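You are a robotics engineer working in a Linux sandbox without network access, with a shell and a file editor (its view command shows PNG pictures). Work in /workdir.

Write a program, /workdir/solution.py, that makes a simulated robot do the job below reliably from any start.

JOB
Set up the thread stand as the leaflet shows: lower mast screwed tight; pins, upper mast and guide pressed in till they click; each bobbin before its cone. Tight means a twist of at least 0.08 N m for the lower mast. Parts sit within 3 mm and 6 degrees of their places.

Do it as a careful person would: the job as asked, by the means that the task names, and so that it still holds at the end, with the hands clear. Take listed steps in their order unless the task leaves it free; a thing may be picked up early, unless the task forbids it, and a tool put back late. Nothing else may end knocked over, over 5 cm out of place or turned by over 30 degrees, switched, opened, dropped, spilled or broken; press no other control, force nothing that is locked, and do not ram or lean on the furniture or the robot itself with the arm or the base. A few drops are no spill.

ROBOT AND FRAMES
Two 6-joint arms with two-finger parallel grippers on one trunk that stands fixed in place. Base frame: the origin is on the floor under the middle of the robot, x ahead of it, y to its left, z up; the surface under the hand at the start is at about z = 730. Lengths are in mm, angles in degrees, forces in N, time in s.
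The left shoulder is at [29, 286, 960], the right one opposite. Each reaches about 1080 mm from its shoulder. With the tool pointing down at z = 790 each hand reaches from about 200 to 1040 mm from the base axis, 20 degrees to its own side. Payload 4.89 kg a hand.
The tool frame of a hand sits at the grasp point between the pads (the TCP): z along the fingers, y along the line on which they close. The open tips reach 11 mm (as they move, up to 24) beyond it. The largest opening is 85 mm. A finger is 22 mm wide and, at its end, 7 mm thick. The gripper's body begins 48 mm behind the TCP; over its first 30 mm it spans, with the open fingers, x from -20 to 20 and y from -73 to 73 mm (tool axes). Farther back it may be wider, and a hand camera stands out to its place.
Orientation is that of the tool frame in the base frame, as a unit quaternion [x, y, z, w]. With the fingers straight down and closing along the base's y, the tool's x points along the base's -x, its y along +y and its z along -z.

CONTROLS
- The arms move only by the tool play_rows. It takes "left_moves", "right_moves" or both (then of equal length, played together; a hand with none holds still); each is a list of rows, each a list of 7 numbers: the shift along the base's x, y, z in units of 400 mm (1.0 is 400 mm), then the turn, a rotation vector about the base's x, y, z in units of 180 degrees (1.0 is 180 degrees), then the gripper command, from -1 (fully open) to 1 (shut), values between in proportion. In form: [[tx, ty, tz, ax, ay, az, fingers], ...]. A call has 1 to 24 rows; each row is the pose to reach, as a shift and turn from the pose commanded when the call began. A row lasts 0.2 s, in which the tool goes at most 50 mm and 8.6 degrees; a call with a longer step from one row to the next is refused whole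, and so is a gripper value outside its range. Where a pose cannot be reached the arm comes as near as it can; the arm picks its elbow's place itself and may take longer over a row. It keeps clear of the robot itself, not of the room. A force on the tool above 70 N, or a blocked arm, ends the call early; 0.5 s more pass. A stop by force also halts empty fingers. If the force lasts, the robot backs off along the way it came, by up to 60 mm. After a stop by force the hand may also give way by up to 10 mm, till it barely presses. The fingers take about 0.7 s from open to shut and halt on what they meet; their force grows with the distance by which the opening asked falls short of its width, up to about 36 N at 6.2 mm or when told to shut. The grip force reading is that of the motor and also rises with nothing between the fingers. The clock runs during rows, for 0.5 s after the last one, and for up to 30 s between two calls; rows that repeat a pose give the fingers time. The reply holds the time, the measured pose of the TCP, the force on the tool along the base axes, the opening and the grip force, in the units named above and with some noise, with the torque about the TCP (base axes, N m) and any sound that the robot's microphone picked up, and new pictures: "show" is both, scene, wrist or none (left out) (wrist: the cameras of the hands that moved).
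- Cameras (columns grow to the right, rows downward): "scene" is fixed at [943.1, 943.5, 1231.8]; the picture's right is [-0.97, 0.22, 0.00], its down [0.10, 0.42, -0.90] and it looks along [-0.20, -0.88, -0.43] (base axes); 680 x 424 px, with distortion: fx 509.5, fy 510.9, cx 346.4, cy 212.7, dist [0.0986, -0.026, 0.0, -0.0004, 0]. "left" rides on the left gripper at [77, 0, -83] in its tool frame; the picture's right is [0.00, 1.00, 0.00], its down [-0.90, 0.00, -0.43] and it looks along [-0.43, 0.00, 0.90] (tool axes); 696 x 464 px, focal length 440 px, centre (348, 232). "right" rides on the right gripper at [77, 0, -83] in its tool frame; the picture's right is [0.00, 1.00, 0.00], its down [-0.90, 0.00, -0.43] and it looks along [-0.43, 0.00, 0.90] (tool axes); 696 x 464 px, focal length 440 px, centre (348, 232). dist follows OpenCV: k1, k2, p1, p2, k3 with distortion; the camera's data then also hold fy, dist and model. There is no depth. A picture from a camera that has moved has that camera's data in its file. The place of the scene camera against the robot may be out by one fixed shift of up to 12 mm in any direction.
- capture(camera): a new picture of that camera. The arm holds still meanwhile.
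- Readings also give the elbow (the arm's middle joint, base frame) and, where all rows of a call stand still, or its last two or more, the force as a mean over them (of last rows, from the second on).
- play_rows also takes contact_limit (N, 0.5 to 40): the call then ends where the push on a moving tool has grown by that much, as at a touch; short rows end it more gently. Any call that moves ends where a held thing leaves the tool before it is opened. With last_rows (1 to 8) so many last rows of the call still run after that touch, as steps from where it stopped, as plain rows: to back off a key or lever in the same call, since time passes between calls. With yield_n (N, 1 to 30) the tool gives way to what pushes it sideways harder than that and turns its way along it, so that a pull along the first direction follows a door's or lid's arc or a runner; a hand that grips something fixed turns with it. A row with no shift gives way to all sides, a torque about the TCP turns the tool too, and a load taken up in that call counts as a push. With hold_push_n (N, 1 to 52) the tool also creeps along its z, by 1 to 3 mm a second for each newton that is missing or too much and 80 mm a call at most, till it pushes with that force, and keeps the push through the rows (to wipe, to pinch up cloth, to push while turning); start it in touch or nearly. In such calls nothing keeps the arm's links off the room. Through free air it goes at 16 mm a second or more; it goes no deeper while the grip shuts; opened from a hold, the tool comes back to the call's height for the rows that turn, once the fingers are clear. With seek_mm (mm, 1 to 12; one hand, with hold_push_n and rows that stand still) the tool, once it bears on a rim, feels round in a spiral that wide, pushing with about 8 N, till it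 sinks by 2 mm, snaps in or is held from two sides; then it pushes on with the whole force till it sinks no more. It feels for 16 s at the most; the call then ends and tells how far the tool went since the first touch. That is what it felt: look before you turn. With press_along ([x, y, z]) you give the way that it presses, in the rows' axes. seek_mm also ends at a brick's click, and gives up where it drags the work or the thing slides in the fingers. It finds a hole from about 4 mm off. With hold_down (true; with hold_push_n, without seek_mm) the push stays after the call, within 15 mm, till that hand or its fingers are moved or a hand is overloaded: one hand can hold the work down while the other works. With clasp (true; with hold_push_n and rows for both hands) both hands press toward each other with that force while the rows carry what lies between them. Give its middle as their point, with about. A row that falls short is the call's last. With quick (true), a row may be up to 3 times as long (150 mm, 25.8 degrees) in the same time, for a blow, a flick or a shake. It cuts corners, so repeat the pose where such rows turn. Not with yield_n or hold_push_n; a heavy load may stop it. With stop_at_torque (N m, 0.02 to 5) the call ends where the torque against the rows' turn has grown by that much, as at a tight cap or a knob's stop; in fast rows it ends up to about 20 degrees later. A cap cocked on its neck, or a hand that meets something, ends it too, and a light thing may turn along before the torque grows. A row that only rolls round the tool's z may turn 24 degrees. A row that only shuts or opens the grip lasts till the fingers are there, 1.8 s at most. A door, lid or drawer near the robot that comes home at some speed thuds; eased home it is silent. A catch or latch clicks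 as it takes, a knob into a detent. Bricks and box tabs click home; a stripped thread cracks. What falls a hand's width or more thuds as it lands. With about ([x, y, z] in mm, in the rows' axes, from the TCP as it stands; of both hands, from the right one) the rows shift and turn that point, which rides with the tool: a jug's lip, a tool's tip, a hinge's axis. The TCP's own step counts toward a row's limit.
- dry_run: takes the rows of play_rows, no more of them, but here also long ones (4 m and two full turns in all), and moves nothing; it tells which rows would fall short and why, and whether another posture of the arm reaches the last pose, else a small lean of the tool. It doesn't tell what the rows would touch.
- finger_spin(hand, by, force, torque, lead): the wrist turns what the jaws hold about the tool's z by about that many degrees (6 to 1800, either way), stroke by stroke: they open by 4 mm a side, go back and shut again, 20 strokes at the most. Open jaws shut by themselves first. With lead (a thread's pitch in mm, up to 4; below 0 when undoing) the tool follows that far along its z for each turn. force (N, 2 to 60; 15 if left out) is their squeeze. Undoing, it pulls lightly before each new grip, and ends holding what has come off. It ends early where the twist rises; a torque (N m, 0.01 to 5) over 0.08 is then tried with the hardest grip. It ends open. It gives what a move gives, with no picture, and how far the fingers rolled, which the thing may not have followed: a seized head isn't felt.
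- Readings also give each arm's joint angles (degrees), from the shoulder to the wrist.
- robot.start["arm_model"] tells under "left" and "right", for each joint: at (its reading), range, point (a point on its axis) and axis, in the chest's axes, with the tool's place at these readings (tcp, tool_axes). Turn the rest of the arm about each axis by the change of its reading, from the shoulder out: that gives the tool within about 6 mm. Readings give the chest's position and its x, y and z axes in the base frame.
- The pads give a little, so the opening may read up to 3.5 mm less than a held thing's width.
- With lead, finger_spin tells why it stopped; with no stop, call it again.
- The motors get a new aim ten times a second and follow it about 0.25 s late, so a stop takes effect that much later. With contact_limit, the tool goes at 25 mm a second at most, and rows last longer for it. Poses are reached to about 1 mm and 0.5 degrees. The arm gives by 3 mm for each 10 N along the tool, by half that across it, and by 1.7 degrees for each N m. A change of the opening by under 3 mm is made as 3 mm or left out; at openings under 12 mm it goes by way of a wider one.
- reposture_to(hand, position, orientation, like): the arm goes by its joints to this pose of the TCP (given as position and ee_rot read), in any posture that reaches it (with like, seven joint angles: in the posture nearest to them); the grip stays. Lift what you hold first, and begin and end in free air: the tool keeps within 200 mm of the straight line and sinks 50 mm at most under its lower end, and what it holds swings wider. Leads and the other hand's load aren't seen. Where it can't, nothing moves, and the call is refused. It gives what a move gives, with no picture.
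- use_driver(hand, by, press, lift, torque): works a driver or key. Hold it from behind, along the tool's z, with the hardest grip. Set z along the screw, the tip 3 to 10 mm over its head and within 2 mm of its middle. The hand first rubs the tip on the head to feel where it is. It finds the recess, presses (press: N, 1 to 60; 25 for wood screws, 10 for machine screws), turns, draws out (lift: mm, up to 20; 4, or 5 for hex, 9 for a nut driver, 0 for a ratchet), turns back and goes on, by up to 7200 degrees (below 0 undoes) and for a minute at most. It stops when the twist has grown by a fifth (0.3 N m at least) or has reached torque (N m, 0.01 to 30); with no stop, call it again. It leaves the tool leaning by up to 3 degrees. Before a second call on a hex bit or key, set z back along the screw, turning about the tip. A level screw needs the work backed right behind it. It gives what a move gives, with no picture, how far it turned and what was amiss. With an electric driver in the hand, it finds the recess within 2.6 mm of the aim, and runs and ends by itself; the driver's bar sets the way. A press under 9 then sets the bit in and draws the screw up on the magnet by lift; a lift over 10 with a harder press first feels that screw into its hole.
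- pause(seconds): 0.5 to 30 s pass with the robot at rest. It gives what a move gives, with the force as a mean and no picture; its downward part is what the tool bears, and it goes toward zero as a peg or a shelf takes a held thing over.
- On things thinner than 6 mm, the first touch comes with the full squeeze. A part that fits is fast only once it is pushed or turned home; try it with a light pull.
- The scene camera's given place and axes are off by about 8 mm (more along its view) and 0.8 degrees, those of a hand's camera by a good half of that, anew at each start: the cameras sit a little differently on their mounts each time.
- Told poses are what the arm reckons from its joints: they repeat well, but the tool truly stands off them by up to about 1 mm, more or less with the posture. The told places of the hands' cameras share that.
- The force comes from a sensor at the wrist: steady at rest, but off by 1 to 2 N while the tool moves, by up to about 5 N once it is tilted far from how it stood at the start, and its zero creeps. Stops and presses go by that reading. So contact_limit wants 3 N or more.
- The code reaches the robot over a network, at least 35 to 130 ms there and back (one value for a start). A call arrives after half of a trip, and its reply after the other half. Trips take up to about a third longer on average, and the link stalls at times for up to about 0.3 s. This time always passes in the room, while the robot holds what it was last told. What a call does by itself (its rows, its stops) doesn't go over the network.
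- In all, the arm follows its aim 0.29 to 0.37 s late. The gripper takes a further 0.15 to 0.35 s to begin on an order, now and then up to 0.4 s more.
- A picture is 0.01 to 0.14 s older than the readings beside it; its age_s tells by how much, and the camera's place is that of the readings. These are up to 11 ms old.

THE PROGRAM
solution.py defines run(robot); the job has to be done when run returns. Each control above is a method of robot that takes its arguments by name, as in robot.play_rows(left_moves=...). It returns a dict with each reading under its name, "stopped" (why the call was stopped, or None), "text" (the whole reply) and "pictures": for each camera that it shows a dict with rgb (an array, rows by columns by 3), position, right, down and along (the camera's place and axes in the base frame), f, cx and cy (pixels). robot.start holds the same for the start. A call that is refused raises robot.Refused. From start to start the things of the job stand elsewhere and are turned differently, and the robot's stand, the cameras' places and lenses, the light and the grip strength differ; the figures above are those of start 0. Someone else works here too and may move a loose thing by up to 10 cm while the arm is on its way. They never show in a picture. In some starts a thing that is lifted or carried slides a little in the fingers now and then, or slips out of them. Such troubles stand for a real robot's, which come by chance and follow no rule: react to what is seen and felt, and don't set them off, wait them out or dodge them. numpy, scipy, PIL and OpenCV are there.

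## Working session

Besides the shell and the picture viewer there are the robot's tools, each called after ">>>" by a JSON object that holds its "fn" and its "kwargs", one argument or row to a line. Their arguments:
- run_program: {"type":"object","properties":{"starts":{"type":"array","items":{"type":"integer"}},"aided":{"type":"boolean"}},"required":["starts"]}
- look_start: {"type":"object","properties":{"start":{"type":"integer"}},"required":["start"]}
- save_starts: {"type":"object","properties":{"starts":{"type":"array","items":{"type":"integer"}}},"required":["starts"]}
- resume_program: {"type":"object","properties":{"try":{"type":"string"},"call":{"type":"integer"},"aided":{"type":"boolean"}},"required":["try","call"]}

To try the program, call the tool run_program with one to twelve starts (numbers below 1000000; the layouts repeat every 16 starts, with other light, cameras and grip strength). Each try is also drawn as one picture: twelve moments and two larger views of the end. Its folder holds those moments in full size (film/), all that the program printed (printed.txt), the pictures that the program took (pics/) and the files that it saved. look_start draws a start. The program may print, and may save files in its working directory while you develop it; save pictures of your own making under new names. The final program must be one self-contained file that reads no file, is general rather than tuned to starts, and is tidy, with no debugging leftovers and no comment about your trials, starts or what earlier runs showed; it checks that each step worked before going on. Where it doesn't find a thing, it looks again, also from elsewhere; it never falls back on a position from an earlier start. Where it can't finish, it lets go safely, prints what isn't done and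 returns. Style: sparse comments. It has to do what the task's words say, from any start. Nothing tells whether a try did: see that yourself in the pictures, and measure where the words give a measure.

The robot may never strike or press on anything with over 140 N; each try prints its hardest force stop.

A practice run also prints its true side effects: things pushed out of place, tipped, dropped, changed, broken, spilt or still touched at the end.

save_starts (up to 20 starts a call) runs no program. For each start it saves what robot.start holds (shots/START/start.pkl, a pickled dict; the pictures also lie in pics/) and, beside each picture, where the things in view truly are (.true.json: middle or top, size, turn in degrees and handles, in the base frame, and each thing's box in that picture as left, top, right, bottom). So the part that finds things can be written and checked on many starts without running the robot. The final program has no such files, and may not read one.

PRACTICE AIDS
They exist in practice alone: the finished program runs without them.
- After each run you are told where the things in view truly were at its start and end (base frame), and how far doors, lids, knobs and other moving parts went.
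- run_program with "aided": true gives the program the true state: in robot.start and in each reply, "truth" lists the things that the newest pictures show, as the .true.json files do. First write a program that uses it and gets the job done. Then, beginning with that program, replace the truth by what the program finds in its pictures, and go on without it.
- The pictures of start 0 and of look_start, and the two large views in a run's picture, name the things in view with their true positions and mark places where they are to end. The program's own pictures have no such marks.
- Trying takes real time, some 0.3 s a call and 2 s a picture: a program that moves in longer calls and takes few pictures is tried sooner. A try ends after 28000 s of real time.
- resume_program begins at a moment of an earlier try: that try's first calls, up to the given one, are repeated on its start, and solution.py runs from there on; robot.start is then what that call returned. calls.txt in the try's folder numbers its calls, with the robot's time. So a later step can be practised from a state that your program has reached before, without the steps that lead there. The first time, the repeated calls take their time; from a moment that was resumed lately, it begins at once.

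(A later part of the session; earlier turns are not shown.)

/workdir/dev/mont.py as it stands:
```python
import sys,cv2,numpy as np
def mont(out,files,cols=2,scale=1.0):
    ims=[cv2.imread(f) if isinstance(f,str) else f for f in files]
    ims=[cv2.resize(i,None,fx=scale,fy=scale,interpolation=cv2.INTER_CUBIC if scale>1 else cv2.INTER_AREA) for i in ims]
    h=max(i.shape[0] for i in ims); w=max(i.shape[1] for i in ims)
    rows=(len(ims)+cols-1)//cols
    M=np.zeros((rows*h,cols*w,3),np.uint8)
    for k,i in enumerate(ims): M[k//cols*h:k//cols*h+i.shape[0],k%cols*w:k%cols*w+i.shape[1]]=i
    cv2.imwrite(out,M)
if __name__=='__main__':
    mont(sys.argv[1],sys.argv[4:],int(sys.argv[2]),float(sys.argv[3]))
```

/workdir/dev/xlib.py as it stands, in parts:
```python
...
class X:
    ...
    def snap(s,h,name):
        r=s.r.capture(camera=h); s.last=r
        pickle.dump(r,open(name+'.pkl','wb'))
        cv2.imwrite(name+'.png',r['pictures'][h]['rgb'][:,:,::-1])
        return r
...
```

>>> {"fn": "run_program", "kwargs": {
  "starts": [0]
}}

```text
start 0: the program crashed; ended at 6 s after 4 calls; force stops 0; side effects: none; picture: runs/004_start0/film.png
truly, at the start (base frame, mm): stand base middle [725.0, 124.0, 754.0], turned -135.0 degrees; cone holder middle [840.0, 263.0, 759.0], turned -131.0 degrees; red thread cone middle [515.0, -262.0, 786.0], turned -139.0 degrees; spool cap middle [471.0, 97.0, 740.0], turned -7.0 degrees; red wound bobbin middle [866.0, 81.0, 745.0], turned -135.0 degrees; cone holder middle [996.0, 401.0, 759.0], turned 120.0 degrees; cream thread cone middle [857.0, 386.0, 786.0], turned -113.0 degrees; spool cap middle [634.0, 230.0, 749.0], turned -163.0 degrees; cream wound bobbin middle [762.0, -32.0,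 745.0], turned -150.0 degrees; cone holder middle [561.0, 136.0, 759.0], turned -40.0 degrees; teal thread cone middle [899.0, 227.0, 786.0], turned 45.0 degrees; spool cap middle [721.0, 288.0, 749.0], turned -56.0 degrees; teal wound bobbin middle [750.0, -78.0, 745.0], turned -18.0 degrees; spool pin middle [1040.0, 240.0, 802.0], turned -135.0 degrees; spool pin middle [1001.0, 201.0, 802.0], turned -135.0 degrees; spool pin middle [962.0, 162.0, 802.0], turned -135.0 degrees
truly, at the end (base frame, mm): stand base middle [725.0, 124.0, 754.0], turned -135.0 degrees; cone holder middle [840.0, 263.0, 759.0], turned -131.0 degrees; red thread cone middle [515.0, -262.0, 786.0], turned -139.0 degrees; spool cap middle [471.0, 97.0, 740.0], turned -7.0 degrees; red wound bobbin middle [866.0, 81.0, 745.0], turned -135.0 degrees; cone holder middle [996.0, 401.0, 759.0], turned 120.0 degrees; cream thread cone middle [857.0, 386.0, 786.0], turned -113.0 degrees; spool cap middle [634.0, 230.0, 749.0], turned -163.0 degrees; cream wound bobbin middle [762.0, -32.0, 745.0], turned -150.0 degrees; cone holder middle [561.0, 136.0, 759.0], turned -40.0 degrees; teal thread cone middle [899.0, 227.0, 786.0], turned 45.0 degrees; spool cap middle [721.0, 288.0, 749.0], turned -56.0 degrees; teal wound bobbin middle [750.0, -78.0, 745.0], turned -18.0 degrees; spool pin middle [1040.0, 240.0, 802.0], turned -135.0 degrees; spool pin middle [1001.0, 201.0, 802.0], turned -135.0 degrees; spool pin middle [962.0, 162.0, 802.0], turned -135.0 degrees
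Traceback (most recent call last):
  File "solution.py", line 89, in run
    print(np.round(ik(h,x.p[h],x.R[h]),1),r['left_joint angles'])
                                          ~^^^^^^^^^^^^^^^^^^^^^
KeyError: 'left_joint angles'
```

```bash
cd /workdir; d=$(ls -d runs/*|tail -1); echo $d; cut -c1-200 $d/printed.txt | head -60
```

```text
runs/004_start0
Traceback (most recent call last):
  File "solution.py", line 89, in run
    print(np.round(ik(h,x.p[h],x.R[h]),1),r['left_joint angles'])
                                          ~^^^^^^^^^^^^^^^^^^^^^
KeyError: 'left_joint angles'
```

```bash
cd /workdir; python3 -c "
import pickle
r=pickle.load(open('runs/004_start0/cal_00.pkl','rb'))
print({k:v for k,v in r.items() if k!='pictures'}); print({k:v for k,v in r['pictures']['left'].items() if k!='rgb'})"
python3 - <<'E'
s=open('dev/xlib.py').read()
s=s.replace("r=s.r.capture(camera=h); s.last=r","r={**s.last,**s.r.capture(camera=h)}")
open('dev/xlib.py','w').write(s)
E
cat dev/xlib.py dev/e2.py > solution.py
```

```text
{'stopped': None, 'text': 'taken', 'taken': ''}
{'position': array([ 674.8,  172.6, 1046.2]), 'right': array([0.7048, 0.7094, 0.0043]), 'down': array([ 0.6395, -0.6379,  0.4291]), 'along': array([ 0.3072, -0.2997, -0.9032]), 'f': 439.6, 'cx': 348.0, 'cy': 232.0, 'age_s': 0.026}
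```

>>> {"fn": "run_program", "kwargs": {
  "starts": [0]
}}

```text
start 0: the program ran to its end; ended at 187 s after 153 calls; force stops 0; side effects: none; picture: runs/005_start0/film.png
truly, at the start (base frame, mm): stand base middle [725.0, 124.0, 754.0], turned -135.0 degrees; cone holder middle [840.0, 263.0, 759.0], turned -131.0 degrees; red thread cone middle [515.0, -262.0, 786.0], turned -139.0 degrees; spool cap middle [471.0, 97.0, 740.0], turned -7.0 degrees; red wound bobbin middle [866.0, 81.0, 745.0], turned -135.0 degrees; cone holder middle [996.0, 401.0, 759.0], turned 120.0 degrees; cream thread cone middle [857.0, 386.0, 786.0], turned -113.0 degrees; spool cap middle [634.0, 230.0, 749.0], turned -163.0 degrees; cream wound bobbin middle [762.0, -32.0, 745.0], turned -150.0 degrees; cone holder middle [561.0, 136.0, 759.0], turned -40.0 degrees; teal thread cone middle [899.0, 227.0, 786.0], turned 45.0 degrees; spool cap middle [721.0, 288.0, 749.0], turned -56.0 degrees; teal wound bobbin middle [750.0, -78.0, 745.0], turned -18.0 degrees; spool pin middle [1040.0, 240.0, 802.0], turned -135.0 degrees; spool pin middle [1001.0, 201.0, 802.0], turned -135.0 degrees; spool pin middle [962.0, 162.0, 802.0], turned -135.0 degrees
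truly, at the end (base frame, mm): stand base middle [725.0, 124.0, 754.0], turned -135.0 degrees; cone holder middle [840.0, 263.0, 759.0], turned -131.0 degrees; red thread cone middle [515.0, -262.0, 786.0], turned -139.0 degrees; spool cap middle [471.0, 97.0, 740.0], turned -7.0 degrees; red wound bobbin middle [866.0, 81.0, 745.0], turned -135.0 degrees; cone holder middle [996.0, 401.0, 759.0], turned 120.0 degrees; cream thread cone middle [857.0, 386.0, 786.0], turned -113.0 degrees; spool cap middle [634.0, 230.0, 749.0], turned -163.0 degrees; cream wound bobbin middle [762.0, -32.0, 745.0], turned -150.0 degrees; cone holder middle [561.0, 136.0, 759.0], turned -40.0 degrees; teal thread cone middle [899.0, 227.0, 786.0], turned 45.0 degrees; spool cap middle [721.0, 288.0, 749.0], turned -56.0 degrees; teal wound bobbin middle [750.0, -78.0, 745.0], turned -18.0 degrees; spool pin middle [1040.0, 240.0, 802.0], turned -135.0 degrees; spool pin middle [1001.0, 201.0, 802.0], turned -135.0 degrees; spool pin middle [962.0, 162.0, 802.0], turned -135.0 degrees
[ 13.7  35.    0.   70.  105.1  90.  -31.3] [13.7, 35.0, 0.0, 70.2, 105.2, 90.2, -31.1]
[ 18.2  60.3   0.   17.2  54.9 101.  -24.6] [18.3, 60.1, 0.0, 17.6, 55.2, 101.1, -24.4]
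[  6.   22.2   0.  102.2 140.2  77.6 -37.3] [6.0, 22.2, 0.0, 102.1, 140.0, 77.7, -37.3]
[ 12.9  39.4   0.   68.2 107.6  90.   12.9] [12.8, 39.3, 0.0, 68.3, 107.5, 89.9, 12.8]
[ 11.4  37.2   0.   72.  109.2  90.   56.4] [11.3, 37.1, 0.0, 72.2, 109.3, 89.8, 56.5]
[ 11.1  33.5   0.   78.2 111.7  90.  111.1] [11.1, 33.3, 0.0, 78.5, 112.0, 89.9, 110.8]
[  6.4  24.7   0.   98.2 137.7  76.4 138.2] [6.4, 24.7, 0.0, 98.3, 137.7, 76.4, 138.2]
[ 2.1 48.5  0.  48.6 79.5 72.  44.3] [2.1, 48.3, 0.0, 49.0, 79.9, 71.9, 44.6]
skip [786.  63. 914.] None
[ 15.8  36.7   0.   72.8 109.5  90.  -84.2] [15.7, 36.7, 0.0, 72.9, 109.5, 89.9, -84.3]
[  15.1   33.4    0.    78.4  111.7   90.  -134.9] [15.0, 33.3, 0.0, 78.5, 111.8, 89.8, -135.0]
[  23.4   30.7    0.    94.5  140.8  109.8 -129.3] [23.4, 30.7, 0.0, 94.6, 141.0, 109.8, -129.4]
[ 16.2  47.2   0.   26.3  60.3  97.2 -28. ] [16.1, 47.2, 0.0, 26.4, 60.3, 97.0, -27.9]
skip [974. 156. 926.] None
85 85.2
70 70.4
55 55.2
40 40.4
25 25.2
10 10.4
0 0.0
```

```bash
cd /workdir; d=$(ls -d runs/*|tail -1); echo $d; cut -c1-200 $d/printed.txt | head -60
```

```text
runs/005_start0
[ 13.7  35.    0.   70.  105.1  90.  -31.3] [13.7, 35.0, 0.0, 70.2, 105.2, 90.2, -31.1]
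[ 18.2  60.3   0.   17.2  54.9 101.  -24.6] [18.3, 60.1, 0.0, 17.6, 55.2, 101.1, -24.4]
[  6.   22.2   0.  102.2 140.2  77.6 -37.3] [6.0, 22.2, 0.0, 102.1, 140.0, 77.7, -37.3]
[ 12.9  39.4   0.   68.2 107.6  90.   12.9] [12.8, 39.3, 0.0, 68.3, 107.5, 89.9, 12.8]
[ 11.4  37.2   0.   72.  109.2  90.   56.4] [11.3, 37.1, 0.0, 72.2, 109.3, 89.8, 56.5]
[ 11.1  33.5   0.   78.2 111.7  90.  111.1] [11.1, 33.3, 0.0, 78.5, 112.0, 89.9, 110.8]
[  6.4  24.7   0.   98.2 137.7  76.4 138.2] [6.4, 24.7, 0.0, 98.3, 137.7, 76.4, 138.2]
[ 2.1 48.5  0.  48.6 79.5 72.  44.3] [2.1, 48.3, 0.0, 49.0, 79.9, 71.9, 44.6]
skip [786.  63. 914.] None
[ 15.8  36.7   0.   72.8 109.5  90.  -84.2] [15.7, 36.7, 0.0, 72.9, 109.5, 89.9, -84.3]
[  15.1   33.4    0.    78.4  111.7   90.  -134.9] [15.0, 33.3, 0.0, 78.5, 111.8, 89.8, -135.0]
[  23.4   30.7    0.    94.5  140.8  109.8 -129.3] [23.4, 30.7, 0.0, 94.6, 141.0, 109.8, -129.4]
[ 16.2  47.2   0.   26.3  60.3  97.2 -28. ] [16.1, 47.2, 0.0, 26.4, 60.3, 97.0, -27.9]
skip [974. 156. 926.] None
85 85.2
70 70.4
55 55.2
40 40.4
25 25.2
10 10.4
0 0.0
```

```bash
cd /workdir; python3 - <<'E'
import sys; sys.path.insert(0,'dev')
from mont import *
d='runs/005_start0/'
def c(n,w=130,h=130,cy=195,cx=348,s=None):
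    im=cv2.imread(d+n+'.png')[max(0,cy-h):cy+h,cx-w:cx+w][::-1,::-1].copy()
    im=cv2.resize(im,(400,int(400*im.shape[0]/im.shape[1])),interpolation=cv2.INTER_CUBIC)
    cv2.putText(im,n,(2,14),0,0.5,(0,255,255),1); return im
mont('/tmp/a.png',[c('hole',50,50),c('stud',50,50),c('peg',50,50),c('bobA',50,50),c('holdA',110,110),c('holdB',110,110),c('holdC',110,110),c('bobB',50,50),c('capA',70,70),c('capB',70,70),c('capC',70,70),c('coneB',150,150)],4)
mont('/tmp/b.png',[c('coneA',150,150),c('pinA',170,170),c('mastA',170,170),c('mastB',120,120),c('umastA',170,170),c('umastB',90,90),c('umastC',90,90),c('fing_00',200,200,264),c('guideA',200,200,200),c('guideB',200,200,200),c('guideC',200,200,200),c('guideD',200,200,200)],4)
E
```

```text
(no output)
```

View /tmp/a.png

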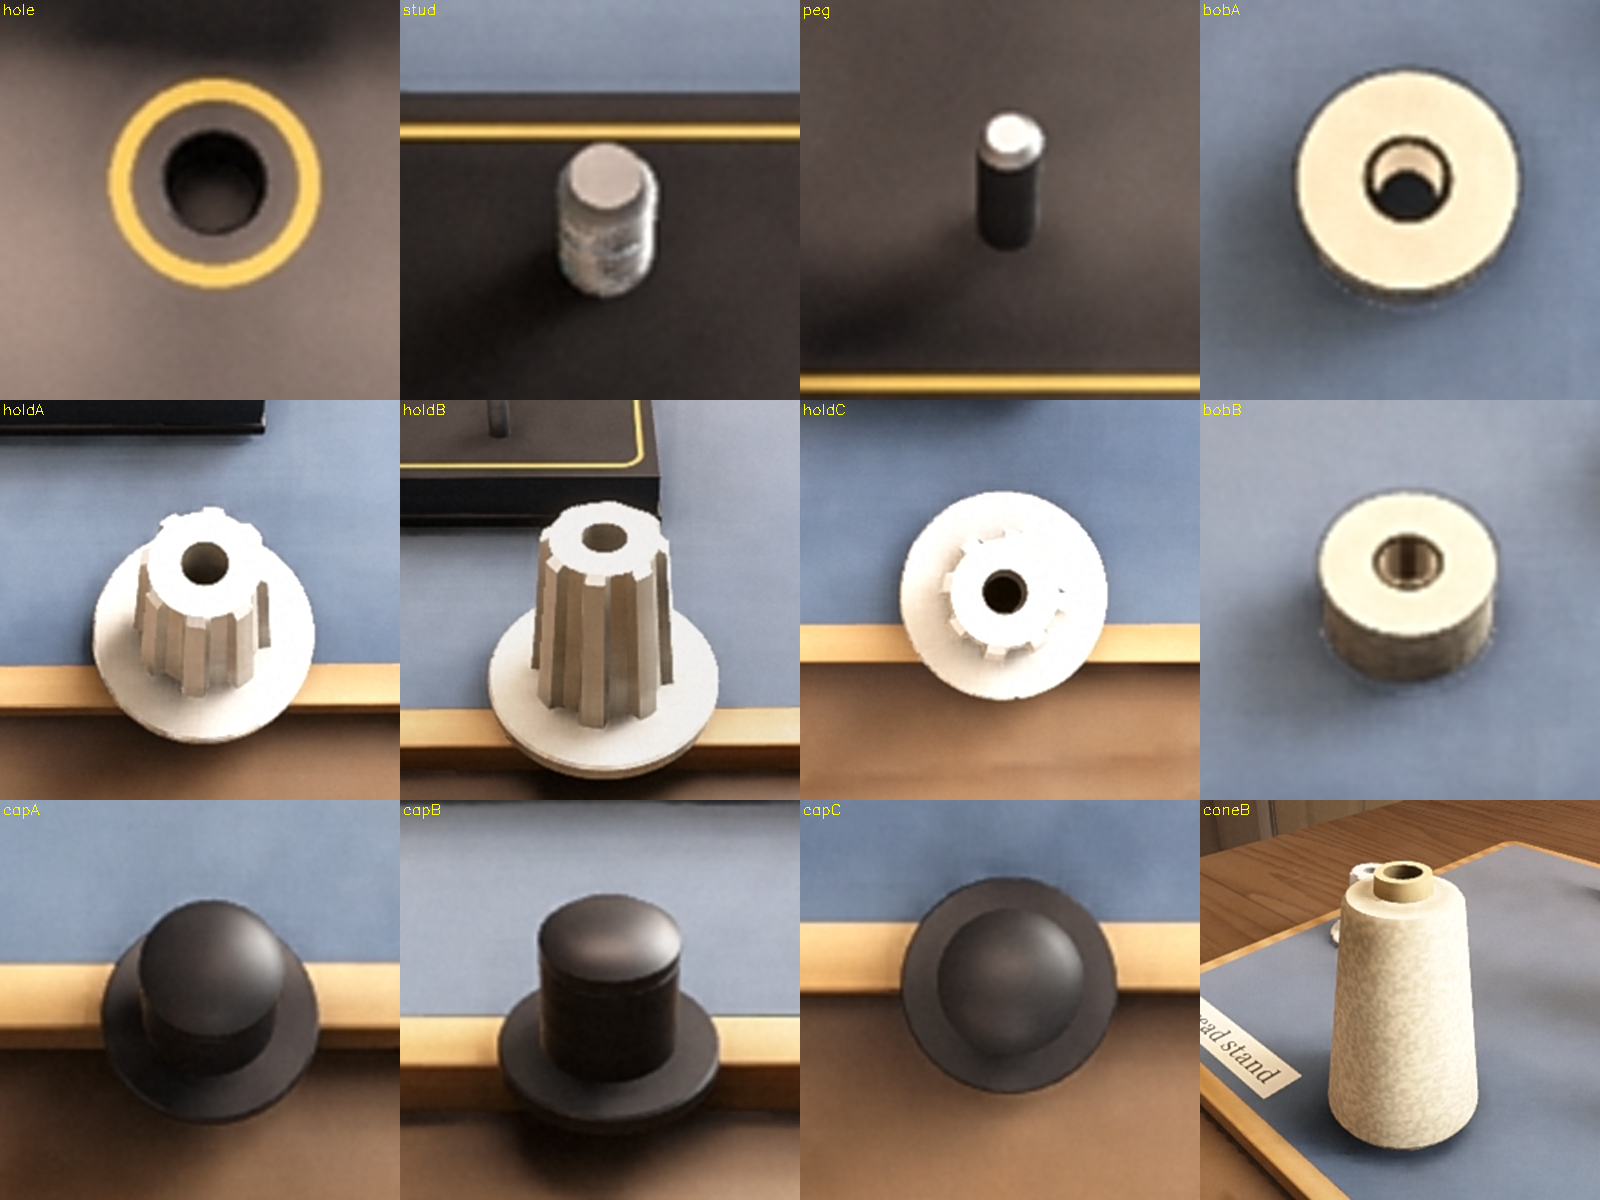

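View /tmp/b.png

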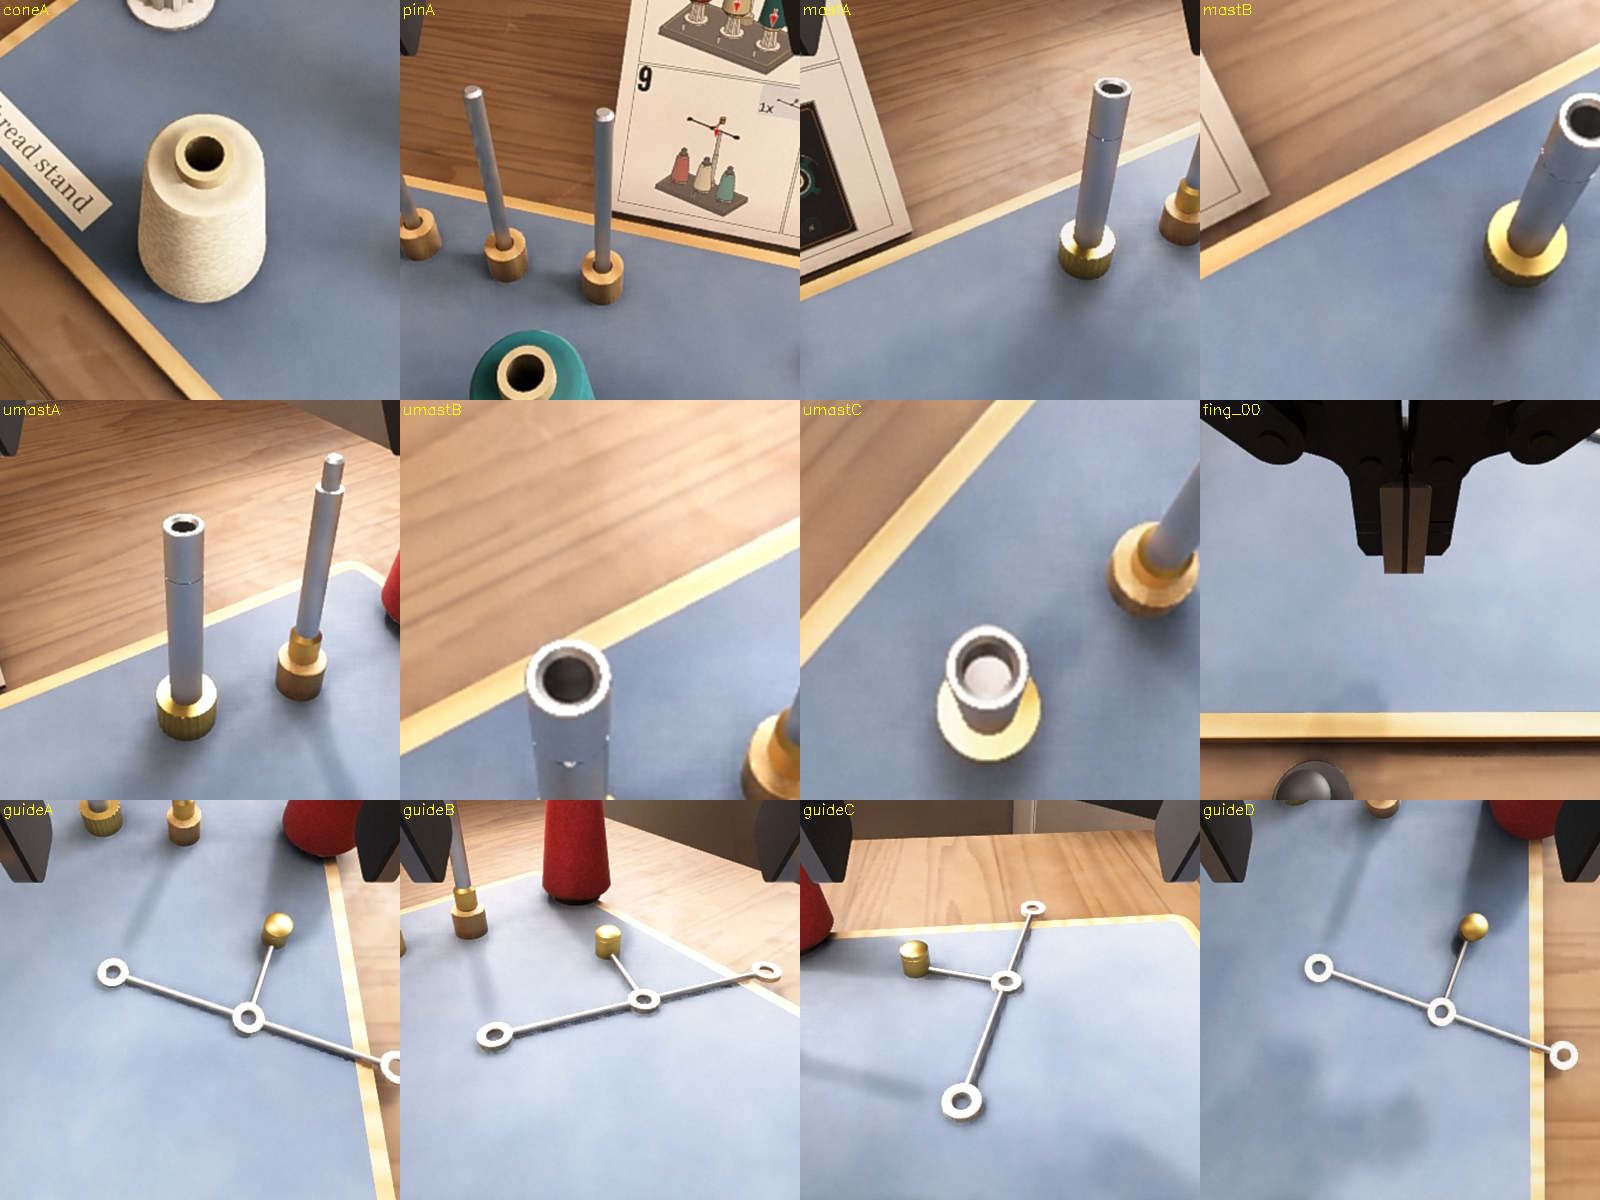

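```bash
cd /workdir; cat > dev/cal0.py <<'E'
import pickle,glob,cv2,numpy as np
from scipy.spatial.transform import Rotation as Rot
from scipy.optimize import least_squares
from scipy.ndimage import map_coordinates
d='runs/005_start0/'
np.set_printoptions(precision=3,suppress=True,linewidth=160)
V=[];T=[]
for f in sorted(glob.glob(d+'*.pkl')):
    r=pickle.load(open(f,'rb')); c=r['pictures']['left']; Rc=np.c_[c['right'],c['down'],c['along']]; Rc=Rot.from_matrix(Rc).as_matrix()
    Rt=Rot.from_quat(r['left_ee_rot']).as_matrix()
    T.append(np.r_[Rt.T@(c['position']-r['left_position']),Rt.T@Rc[:,2]])
    if 'cal_' in f or any(k in f for k in('hole','stud','peg')): V.append((f,c['rgb'].astype('f4'),c['position'],Rc))
print(np.median(T,0),np.std(T,0))
def cam(v,x): return v[2]+v[3]@x[3:6], v[3]@Rot.from_rotvec(x[:3]/100).as_matrix()
def proj(v,x,P):
    c,R=cam(v,x); Q=(P-c)@R; return Q[...,:2]/Q[...,2:]*(439.6+x[13])+[348+x[14],232+x[15]]
def pts(x):
    a=np.radians(x[9]); ex=np.array([np.cos(a),np.sin(a),0]); ey=np.array([-ex[1],ex[0],0])
    return np.array([x[6:9]+k*x[10]*ex for k in(-1,0,1)])
x=np.array([0,0,0,0,0,0,730,119,755,-135,80,0,0,0,0,0.])
obs=[]
for i,v in enumerate(V):
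    im=v[1]; y=im[...,0]*0.5+im[...,1]*0.5-im[...,2]
    m=(y>60).astype('u1'); n,l,st,ce=cv2.connectedComponentsWithStats(m)
    for k,u in enumerate(proj(v,x,pts(x))):
        j=np.argmin(np.linalg.norm(ce-u,axis=1)+1e3*((st[:,4]<60)|(st[:,2]>90)|(abs(st[:,2]-st[:,3])>0.3*st[:,2])))
        if np.linalg.norm(ce[j]-u)>30 or st[j,4]<60 or st[j,2]>90: continue
        mm=cv2.dilate((l==j).astype('u1'),np.ones((3,3)))>0; yy,xx=np.nonzero(mm); w=np.clip(y[mm]-20,0,None)
        A=np.c_[xx-ce[j][0],yy-ce[j][1]]; D=np.c_[A[:,0]**2,A[:,0]*A[:,1],A[:,1]**2,A]
        q=np.linalg.lstsq(D*np.sqrt(w)[:,None],np.sqrt(w),rcond=None)[0]
        c=ce[j]+np.linalg.solve([[2*q[0],q[1]],[q[1],2*q[2]]],-q[3:]); obs.append((i,k,c))
print(len(obs))
for free in ([0,1,2,3,4,5,6,7,8,9,10],[0,1,2,3,4,5,6,7,8,9,10,13]):
    def res(z):
        xx=x.copy(); xx[free]=z
        return np.concatenate([proj(V[i],xx,pts(xx)[k])-c for i,k,c in obs])
    s=least_squares(res,x[free],loss='soft_l1'); print(s.x,'rms',np.std(s.fun))
    if len(free)==11:
        x[free]=s.x
        for i in range(len(V)): print(V[i][0][-10:],np.array([s.fun[2*j:2*j+2] for j,o in enumerate(obs) if o[0]==i]).ravel().round(1))
np.save('/tmp/x0.npy',x)
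E
python3 dev/cal0.py
```

```text
[ 77.1    -0.27  -82.61   -0.429   0.      0.903] [0.265 0.299 0.193 0.001 0.001 0.   ]
38
[   0.221   -0.569    0.379    1.968   -1.295   -3.273  724.408  123.879  754.304 -135.023   79.951] rms 0.2166479957312662
cal_00.pkl [0.2 0.1 0.2 0.1 0.1 0.2]
cal_01.pkl [0.2 0.2 0.3 0.2 0.3 0.3]
cal_02.pkl [0.1 0.  0.3 0.1]
cal_03.pkl [-0.  -0.4  0.1 -0.2  0.1 -0.8]
cal_04.pkl [-0.4 -0.1 -0.5  0.1]
cal_05.pkl [0.4 0.1 0.2 0.2 0.1 0.3]
cal_06.pkl [0.2 0.1 0.1 0.1 0.1 0.1]
cal_07.pkl [-0.3 -0.3 -0.3 -0.1 -0.3 -0.2]
cal_08.pkl [0.1 0.1 0.2 0.1]
cal_09.pkl [-0.1 -0.  -0.  -0. ]
cal_10.pkl [-0.3 -0.  -0.3 -0.1 -0.3 -0.2]
cal_11.pkl [-0.   0.  -0.1  0.  -0.   0.1]
0/hole.pkl [-0.   0.   0.   0.1 -0.5  0.1]
t0/peg.pkl [-0.2 -0.3  0.2 -0.2]
0/stud.pkl [0.2 0.1]
[   0.241   -0.569    0.386    1.964   -1.259   -3.464  724.405  123.883  754.332 -135.025   79.908    0.575] rms 0.2154186747847407
```

```bash
cd /workdir; cat > dev/meas.py <<'E'
import pickle,glob,cv2,numpy as np,sys
sys.path.insert(0,'/workdir/dev')
from mont import mont
from scipy.spatial.transform import Rotation as Rot
from scipy.optimize import least_squares
np.set_printoptions(precision=2,suppress=True,linewidth=160)
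d='/workdir/runs/005_start0/'
x0=np.load('/tmp/x0.npy')
class V:
    def __init__(s,n):
        r=pickle.load(open(d+n+'.pkl','rb')); c=r['pictures']['left']; Rc=Rot.from_matrix(np.c_[c['right'],c['down'],c['along']]).as_matrix()
        s.n=n; s.rgb=c['rgb']; s.c=c['position']+Rc@x0[3:6]; s.R=Rc@Rot.from_rotvec(x0[:3]/100).as_matrix(); s.r=r
        CR=np.array([[0,1,0],[-0.9033,0,-0.429],[-0.429,0,0.9033]]).T
        s.Rt=Rc@CR.T; s.pt=c['position']-s.Rt@[77.1,0,-82.6]
    def proj(s,P):
        Q=(P-s.c)@s.R; return Q[...,:2]/Q[...,2:]*439.6+[348,232]
    def ray(s,uv):
        v=s.R@np.r_[(np.array(uv)-[348,232])/439.6,1]; return v/np.linalg.norm(v)
a=np.radians(x0[9]); ex=np.array([np.cos(a),np.sin(a),0]); ey=np.array([-ex[1],ex[0],0]); ez=np.array([0,0,1.]); B=np.r_[x0[6:8],0]
W=lambda u,v,z:B+u*ex+v*ey+z*ez
def UV(P): return np.array([(P-B)@ex,(P-B)@ey,P[2]])
def tri(obs):
    A=0;b=0
    for v,uv in obs:
        r=v.ray(uv); M=np.eye(3)-np.outer(r,r); A=A+M; b=b+M@v.c
    return np.linalg.solve(A,b)
def side(v,P,rr,z0,z1,s=8):
    "picture of the vertical plane through P that faces the camera, mm grid"
    e1=v.c-P; e1[2]=0; e1/=np.linalg.norm(e1); e2=np.cross(ez,e1)
    A,Z=np.meshgrid(np.arange(-rr,rr,1/s),np.arange(z1,z0,-1/s))
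    Q=P+A[...,None]*e2+Z[...,None]*ez; uv=v.proj(Q).astype('f4')
    return cv2.remap(v.rgb[:,:,::-1].copy(),uv[...,0],uv[...,1],cv2.INTER_CUBIC)
def plan(v,P,rr,s=8):
    A,Z=np.meshgrid(np.arange(-rr,rr,1/s),np.arange(rr,-rr,-1/s))
    Q=P+A[...,None]*ex+Z[...,None]*ey; uv=v.proj(Q).astype('f4')
    return cv2.remap(v.rgb[:,:,::-1].copy(),uv[...,0],uv[...,1],cv2.INTER_CUBIC)
def rings(prof,P,ax,v):
    "prof: rows r,z,kind ; kind 1 whole circle,2 near half,3 far half,0 none"
    e1=v.c-P; h=e1@ax; e1=e1-h*ax; D=np.linalg.norm(e1); e1/=D; e2=np.cross(ax,e1); out=[];tan=[]
    for r,z,k in prof:
        if not k: continue
        t={1:np.linspace(0,2*np.pi,36,endpoint=False),2:np.linspace(-1.3,1.3,18),3:np.pi+np.linspace(-1.3,1.3,18)}[k]
        out.append(P+z*ax+r*(np.cos(t)[:,None]*e1+np.sin(t)[:,None]*e2)); tan.append(-np.sin(t)[:,None]*e1+np.cos(t)[:,None]*e2)
    for (r0,z0,_),(r1,z1,_) in zip(prof,prof[1:]):
        if z1-z0<5: continue
        c=(r0+(r1-r0)*(h-z0)/(z1-z0))/D
        if abs(c)>=0.9: continue
        for sg in(-1,1):
            u=c*e1+sg*np.sqrt(1-c*c)*e2; f=np.linspace(.1,.9,12)[:,None]
            out.append(P+(z0+f*(z1-z0))*ax+(r0+f*(r1-r0))*u); tan.append(np.tile((z1-z0)*ax+(r1-r0)*u,(12,1)))
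    return np.vstack(out),np.vstack(tan)
def snap(v,P,T,reach):
    uv=v.proj(P); t=v.proj(P+0.01*T)-uv; t/=np.linalg.norm(t,axis=1)[:,None]; n=t[:,::-1]*[1,-1]
    o=np.arange(-reach-1,reach+1.01,.25); q=(uv[:,None]+o[None,:,None]*n[:,None]).astype('f4')
    im=cv2.GaussianBlur(np.sqrt(v.rgb.astype('f4')),(0,0),0.6)
    p=cv2.remap(im,q[...,0],q[...,1],cv2.INTER_CUBIC); g=np.linalg.norm(p[:,4:]-p[:,:-4],axis=2); o=o[2:-2]
    j=np.argmax(g*np.exp(-0.5*(o/reach)**2),1); w=np.clip(g[np.arange(len(j)),j]/0.8,0,1)
    return uv+o[j,None]*n,n,w
def fit(model,x,views,sig,reaches=(5,4,3,2,2,1.5)):
    x=np.array(x,float); xs=x.copy()
    for reach in reaches:
        M=[snap(v,*model(x,v),reach) for v in views]
        def res(z):
            r=[]
            for v,(q,n,w) in zip(views,M):
                P=model(z,v)[0]
                r.append(w*((v.proj(P)-q)*n).sum(1) if len(P)==len(q) else np.zeros(len(q)))
            return np.concatenate(r+[(z-xs)/sig])
        s=least_squares(res,x,loss='cauchy',f_scale=0.5); x=s.x
    return x
def show(model,x,v,size=400):
    uv=v.proj(model(x,v)[0]); c=(uv.min(0)+uv.max(0))/2; r=(uv.max(0)-uv.min(0)).max()/2+8; s=size/2/r
    A=np.array([[-s,0,size/2+s*c[0]],[0,-s,size/2+s*c[1]]]); im=cv2.warpAffine(v.rgb[:,:,::-1].copy(),A,(size,size),flags=cv2.INTER_CUBIC)
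    for p in uv@A[:,:2].T+A[:,2]: cv2.circle(im,(int(p[0]*16),int(p[1]*16)),16,(0,255,0),-1,cv2.LINE_AA,4)
    return im
E
cat > /tmp/m1.py <<'E'
import sys; sys.path.insert(0,'/workdir/dev')
from meas import *
ims=[]
def go(name,vs,uv,prof,x,z0=739,lean=False,nshow=1):
    vs=[V(n) for n in vs]
    def model(z,v):
        ax=ez+(z[2]*ex+z[3]*ey)/57.3; ax/=np.linalg.norm(ax)
        return rings(prof(*z[4:]),W(z[0],z[1],z0),ax,v)
    z=fit(model,list(uv)+[0,0]+x,vs,np.array([5,5]+[3 if lean else 1e-3]*2+[2]*len(x)))
    print(name,z); ims.extend(show(model,z,v,320) for v in vs[:nshow])
cal=['cal_%02d'%i for i in (0,2,3,4,5,6,7,8,9,10)]
go('hole',['hole']+cal[:3],(0,0),lambda a,b,c:[(a,0,1),(b,0,1),(c,0,1)],[9,7,4.4],z0=754.3)
go('stud',['stud','hole','cal_00','cal_03','cal_06'],(0,58),lambda r,h,rt:[(r,0,2),(r,h-1,0),(rt,h,1)],[4,15,3],z0=754.3)
go('peg',['peg','hole','cal_00','cal_03','cal_06','cal_10'],(0,-50),lambda r,h,rt:[(r,0,0),(r,h-1,0),(rt,h,1)],[2.5,15,1.7],z0=754.3)
go('hold',['holdA','holdB','holdC'],(107,-124),lambda R,t,h,rh,rt:[(R,t,2),(rt,t+1,0),(rt,t+1,0)][:1]+[(R,t,0),(R,t,0)]+[],[24,3,40,4.4,11]) if 0 else None
def hm(R,t,h,rh): return [(rh,h,1),(R,t,2)]
go('hold',['holdA','holdB','holdC'],(107,-124),hm,[24,3,40,4.4],nshow=2)
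go('cap',['capA','capB','capC'],(-11,-139),lambda R,t,r,h:[(r,h,1),(R,t,2),(r,t+1,0),(r,h,0)],[13.7,2.5,8.5,19],nshow=2)
go('bob',['bobA','bobB'],(84,136),lambda R,h,r:[(R,0,2),(R,h,1),(r,h,1)],[10.2,11.7,3.5],nshow=2)
go('cone',['coneB','coneA'],(-279,-92),lambda R,z0,r,z1,rt,h,rh:[(R,z0,2),(r,z1,3),(rt,z1,2),(rt,h,1),(rh,h,1)],[27,6,19,88,9,95,6],nshow=2)
mont('/tmp/a.png',ims+[cv2.resize(plan(V('guideD'),W(340,10,742),130,2),(320,320))],4)
vs=[V(n) for n in('mastA','umastA')]
mont('/tmp/b.png',[plan(V('cal_11'),W(0,0,754.3),140,3),plan(V('guideA'),W(340,10,742),140,3)],2)
E
python3 /tmp/m1.py
```

```text
hole [0.03 0.06 0.   0.   9.21 7.28 4.38]
stud [ 0.18 57.54  0.    0.    3.27 17.53  2.57]
peg [  0.32 -51.6    0.     0.     2.31  13.56   2.46]
hold [ 107.1  -123.79   -0.      0.     24.18    2.53   39.16    4.11]
cap [ -11.02 -139.06   -0.     -0.     14.05    1.95    8.41   18.28]
bob [ 84.06 136.17  -0.    -0.     9.92   9.85   3.95]
cone [-279.  -92.    0.    0.   27.    6.   19.   88.    9.   95.    6.]
```

View /tmp/a.png

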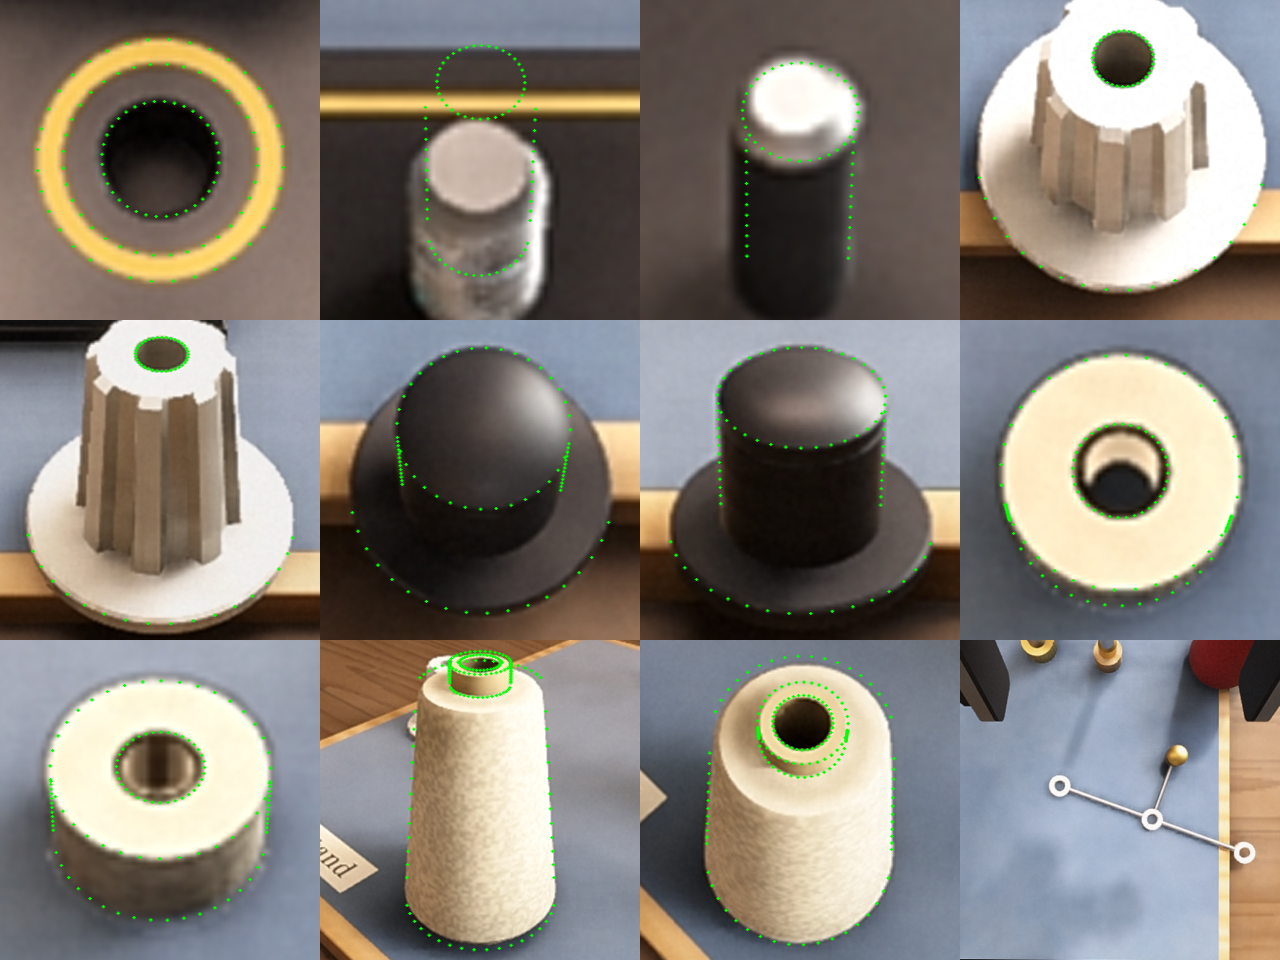

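View /tmp/b.png

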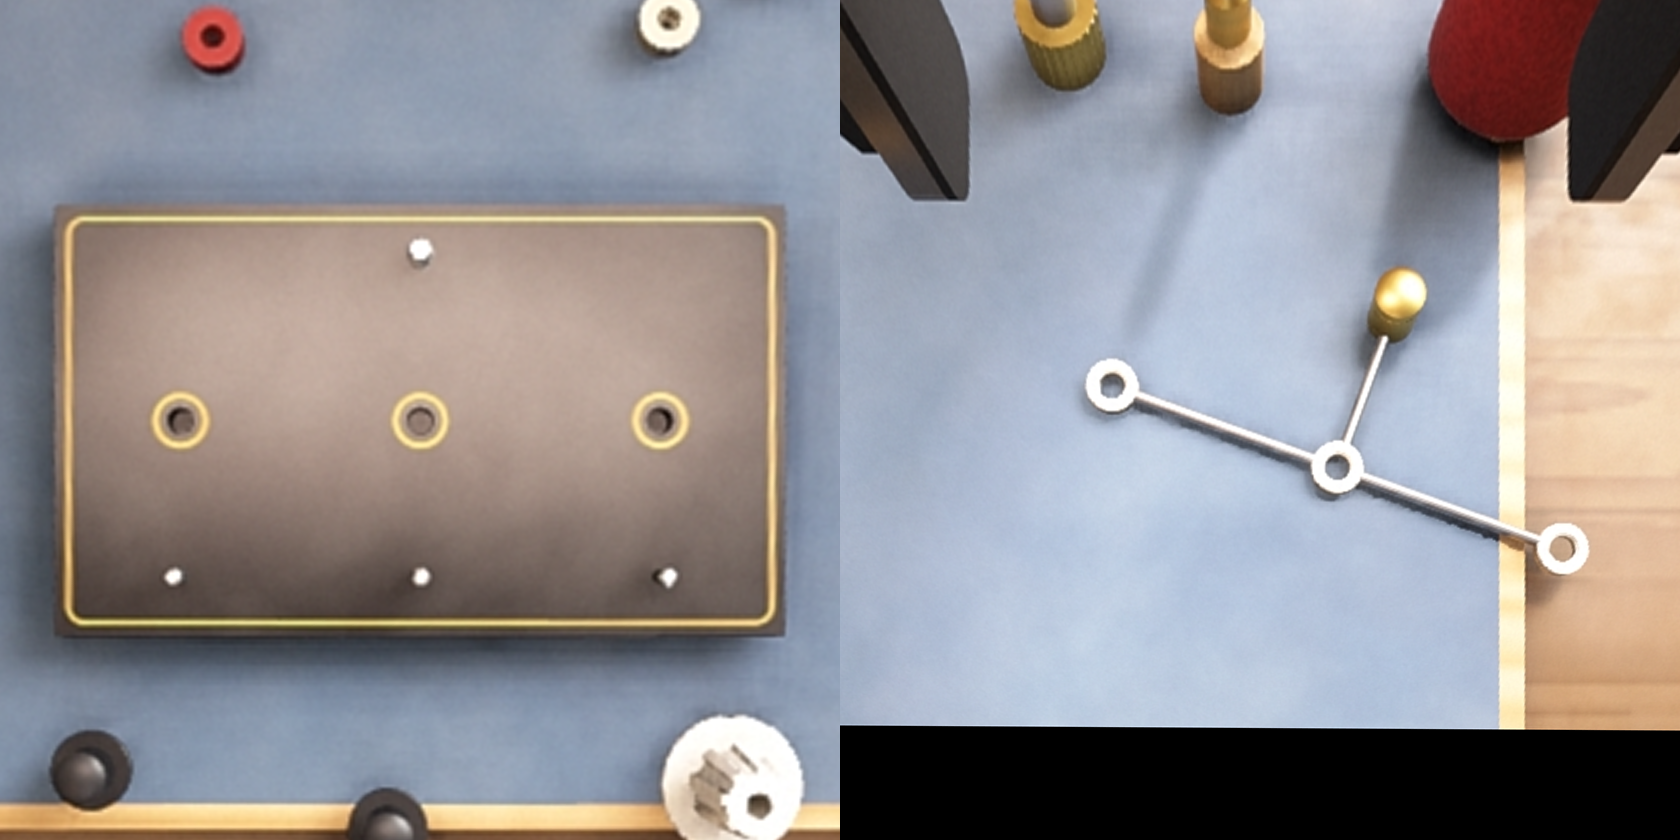

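```bash
cd /workdir; cat > /tmp/m2.py <<'E'
import sys; sys.path.insert(0,'/workdir/dev')
from meas import *
ims=[]
def go(name,vs,uv,prof,x,z0=738.3,lean=False,nshow=1,reaches=(5,4,3,2,2,1.5)):
    vs=[V(n) for n in vs]
    def model(z,v):
        ax=ez+(z[2]*ex+z[3]*ey)/57.3; ax/=np.linalg.norm(ax)
        return rings(prof(*z[4:]),W(z[0],z[1],z0),ax,v)
    z=fit(model,list(uv)+[0,0]+x,vs,np.array([5,5]+[3 if lean else 1e-3]*2+[2]*len(x)),reaches)
    print(name,z); ims.extend(show(model,z,v,400) for v in vs[:nshow])
go('stud',['stud','hole','cal_00','cal_03','cal_06','cal_10','cal_07'],(0,55),lambda r,h,rt:[(r,0,2),(r,h-1,0),(rt,h,1)],[4,12,3],z0=754.3)
go('peg',['peg','hole','cal_00','cal_03','cal_06','cal_10','cal_07'],(0,-52),lambda r,h,rt:[(r,0,0),(r,h-1,0),(rt,h,1)],[2.7,15,1.8],z0=754.3,reaches=(2,2,1.5,1))
go('cone',['coneB','coneA'],(-279,-92),lambda R,z0,r,z1,rt,h,rh:[(R,z0,2),(r,z1,1),(rt,z1+2,2),(rt,h,1),(rh,h,1)],[27,6,17.5,86,9,95,6],nshow=2)
def dark(n,uv): return (V(n),uv)
# crop pixel -> image pixel (crops were turned 180 deg)
def px(x,y,w,cy=195): s=2*w/400; return np.array([348+w-1-x*s,cy+w-1-y*s])
print('mast top',UV(tri([(V('mastA'),px(312,88,170)),(V('umastA'),px(183,126,170)),(V('umastB'),px(168,278,90)),(V('umastC'),px(187,267,90))])))
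print('umast cup',UV(tri([(V('umastA'),px(303,255,170)),(V('umastC'),px(355,160,90))])))
mont('/tmp/a.png',ims,4)
o=[]
for n,P in (('umastA',W(260,140,0)),('umastA',W(315,140,0)),('pinA',W(-195,140,0)),('pinA',W(-250,140,0))):
    im=side(V(n),P,25,725,885,5)
    for z in range(730,885,10): cv2.line(im,(0,(885-z)*5),(15,(885-z)*5),(0,255,0)); cv2.putText(im,str(z),(17,(885-z)*5+4),0,0.4,(0,255,0))
    cv2.line(im,(125,0),(125,800),(0,255,0)); o.append(im)
mont('/tmp/b.png',o,4)
E
python3 /tmp/m2.py
```

```text
stud [ 0.07 54.27 -0.   -0.    4.07 13.56  3.22]
peg [  0.3  -51.61   0.     0.     2.33  13.68   2.45]
cone [-279.04  -92.02    0.     -0.     27.48    6.15   18.42   86.72    8.62   94.96    5.66]
mast top [275.03 135.25 837.48]
umast cup [330.48 125.52 756.7 ]
```

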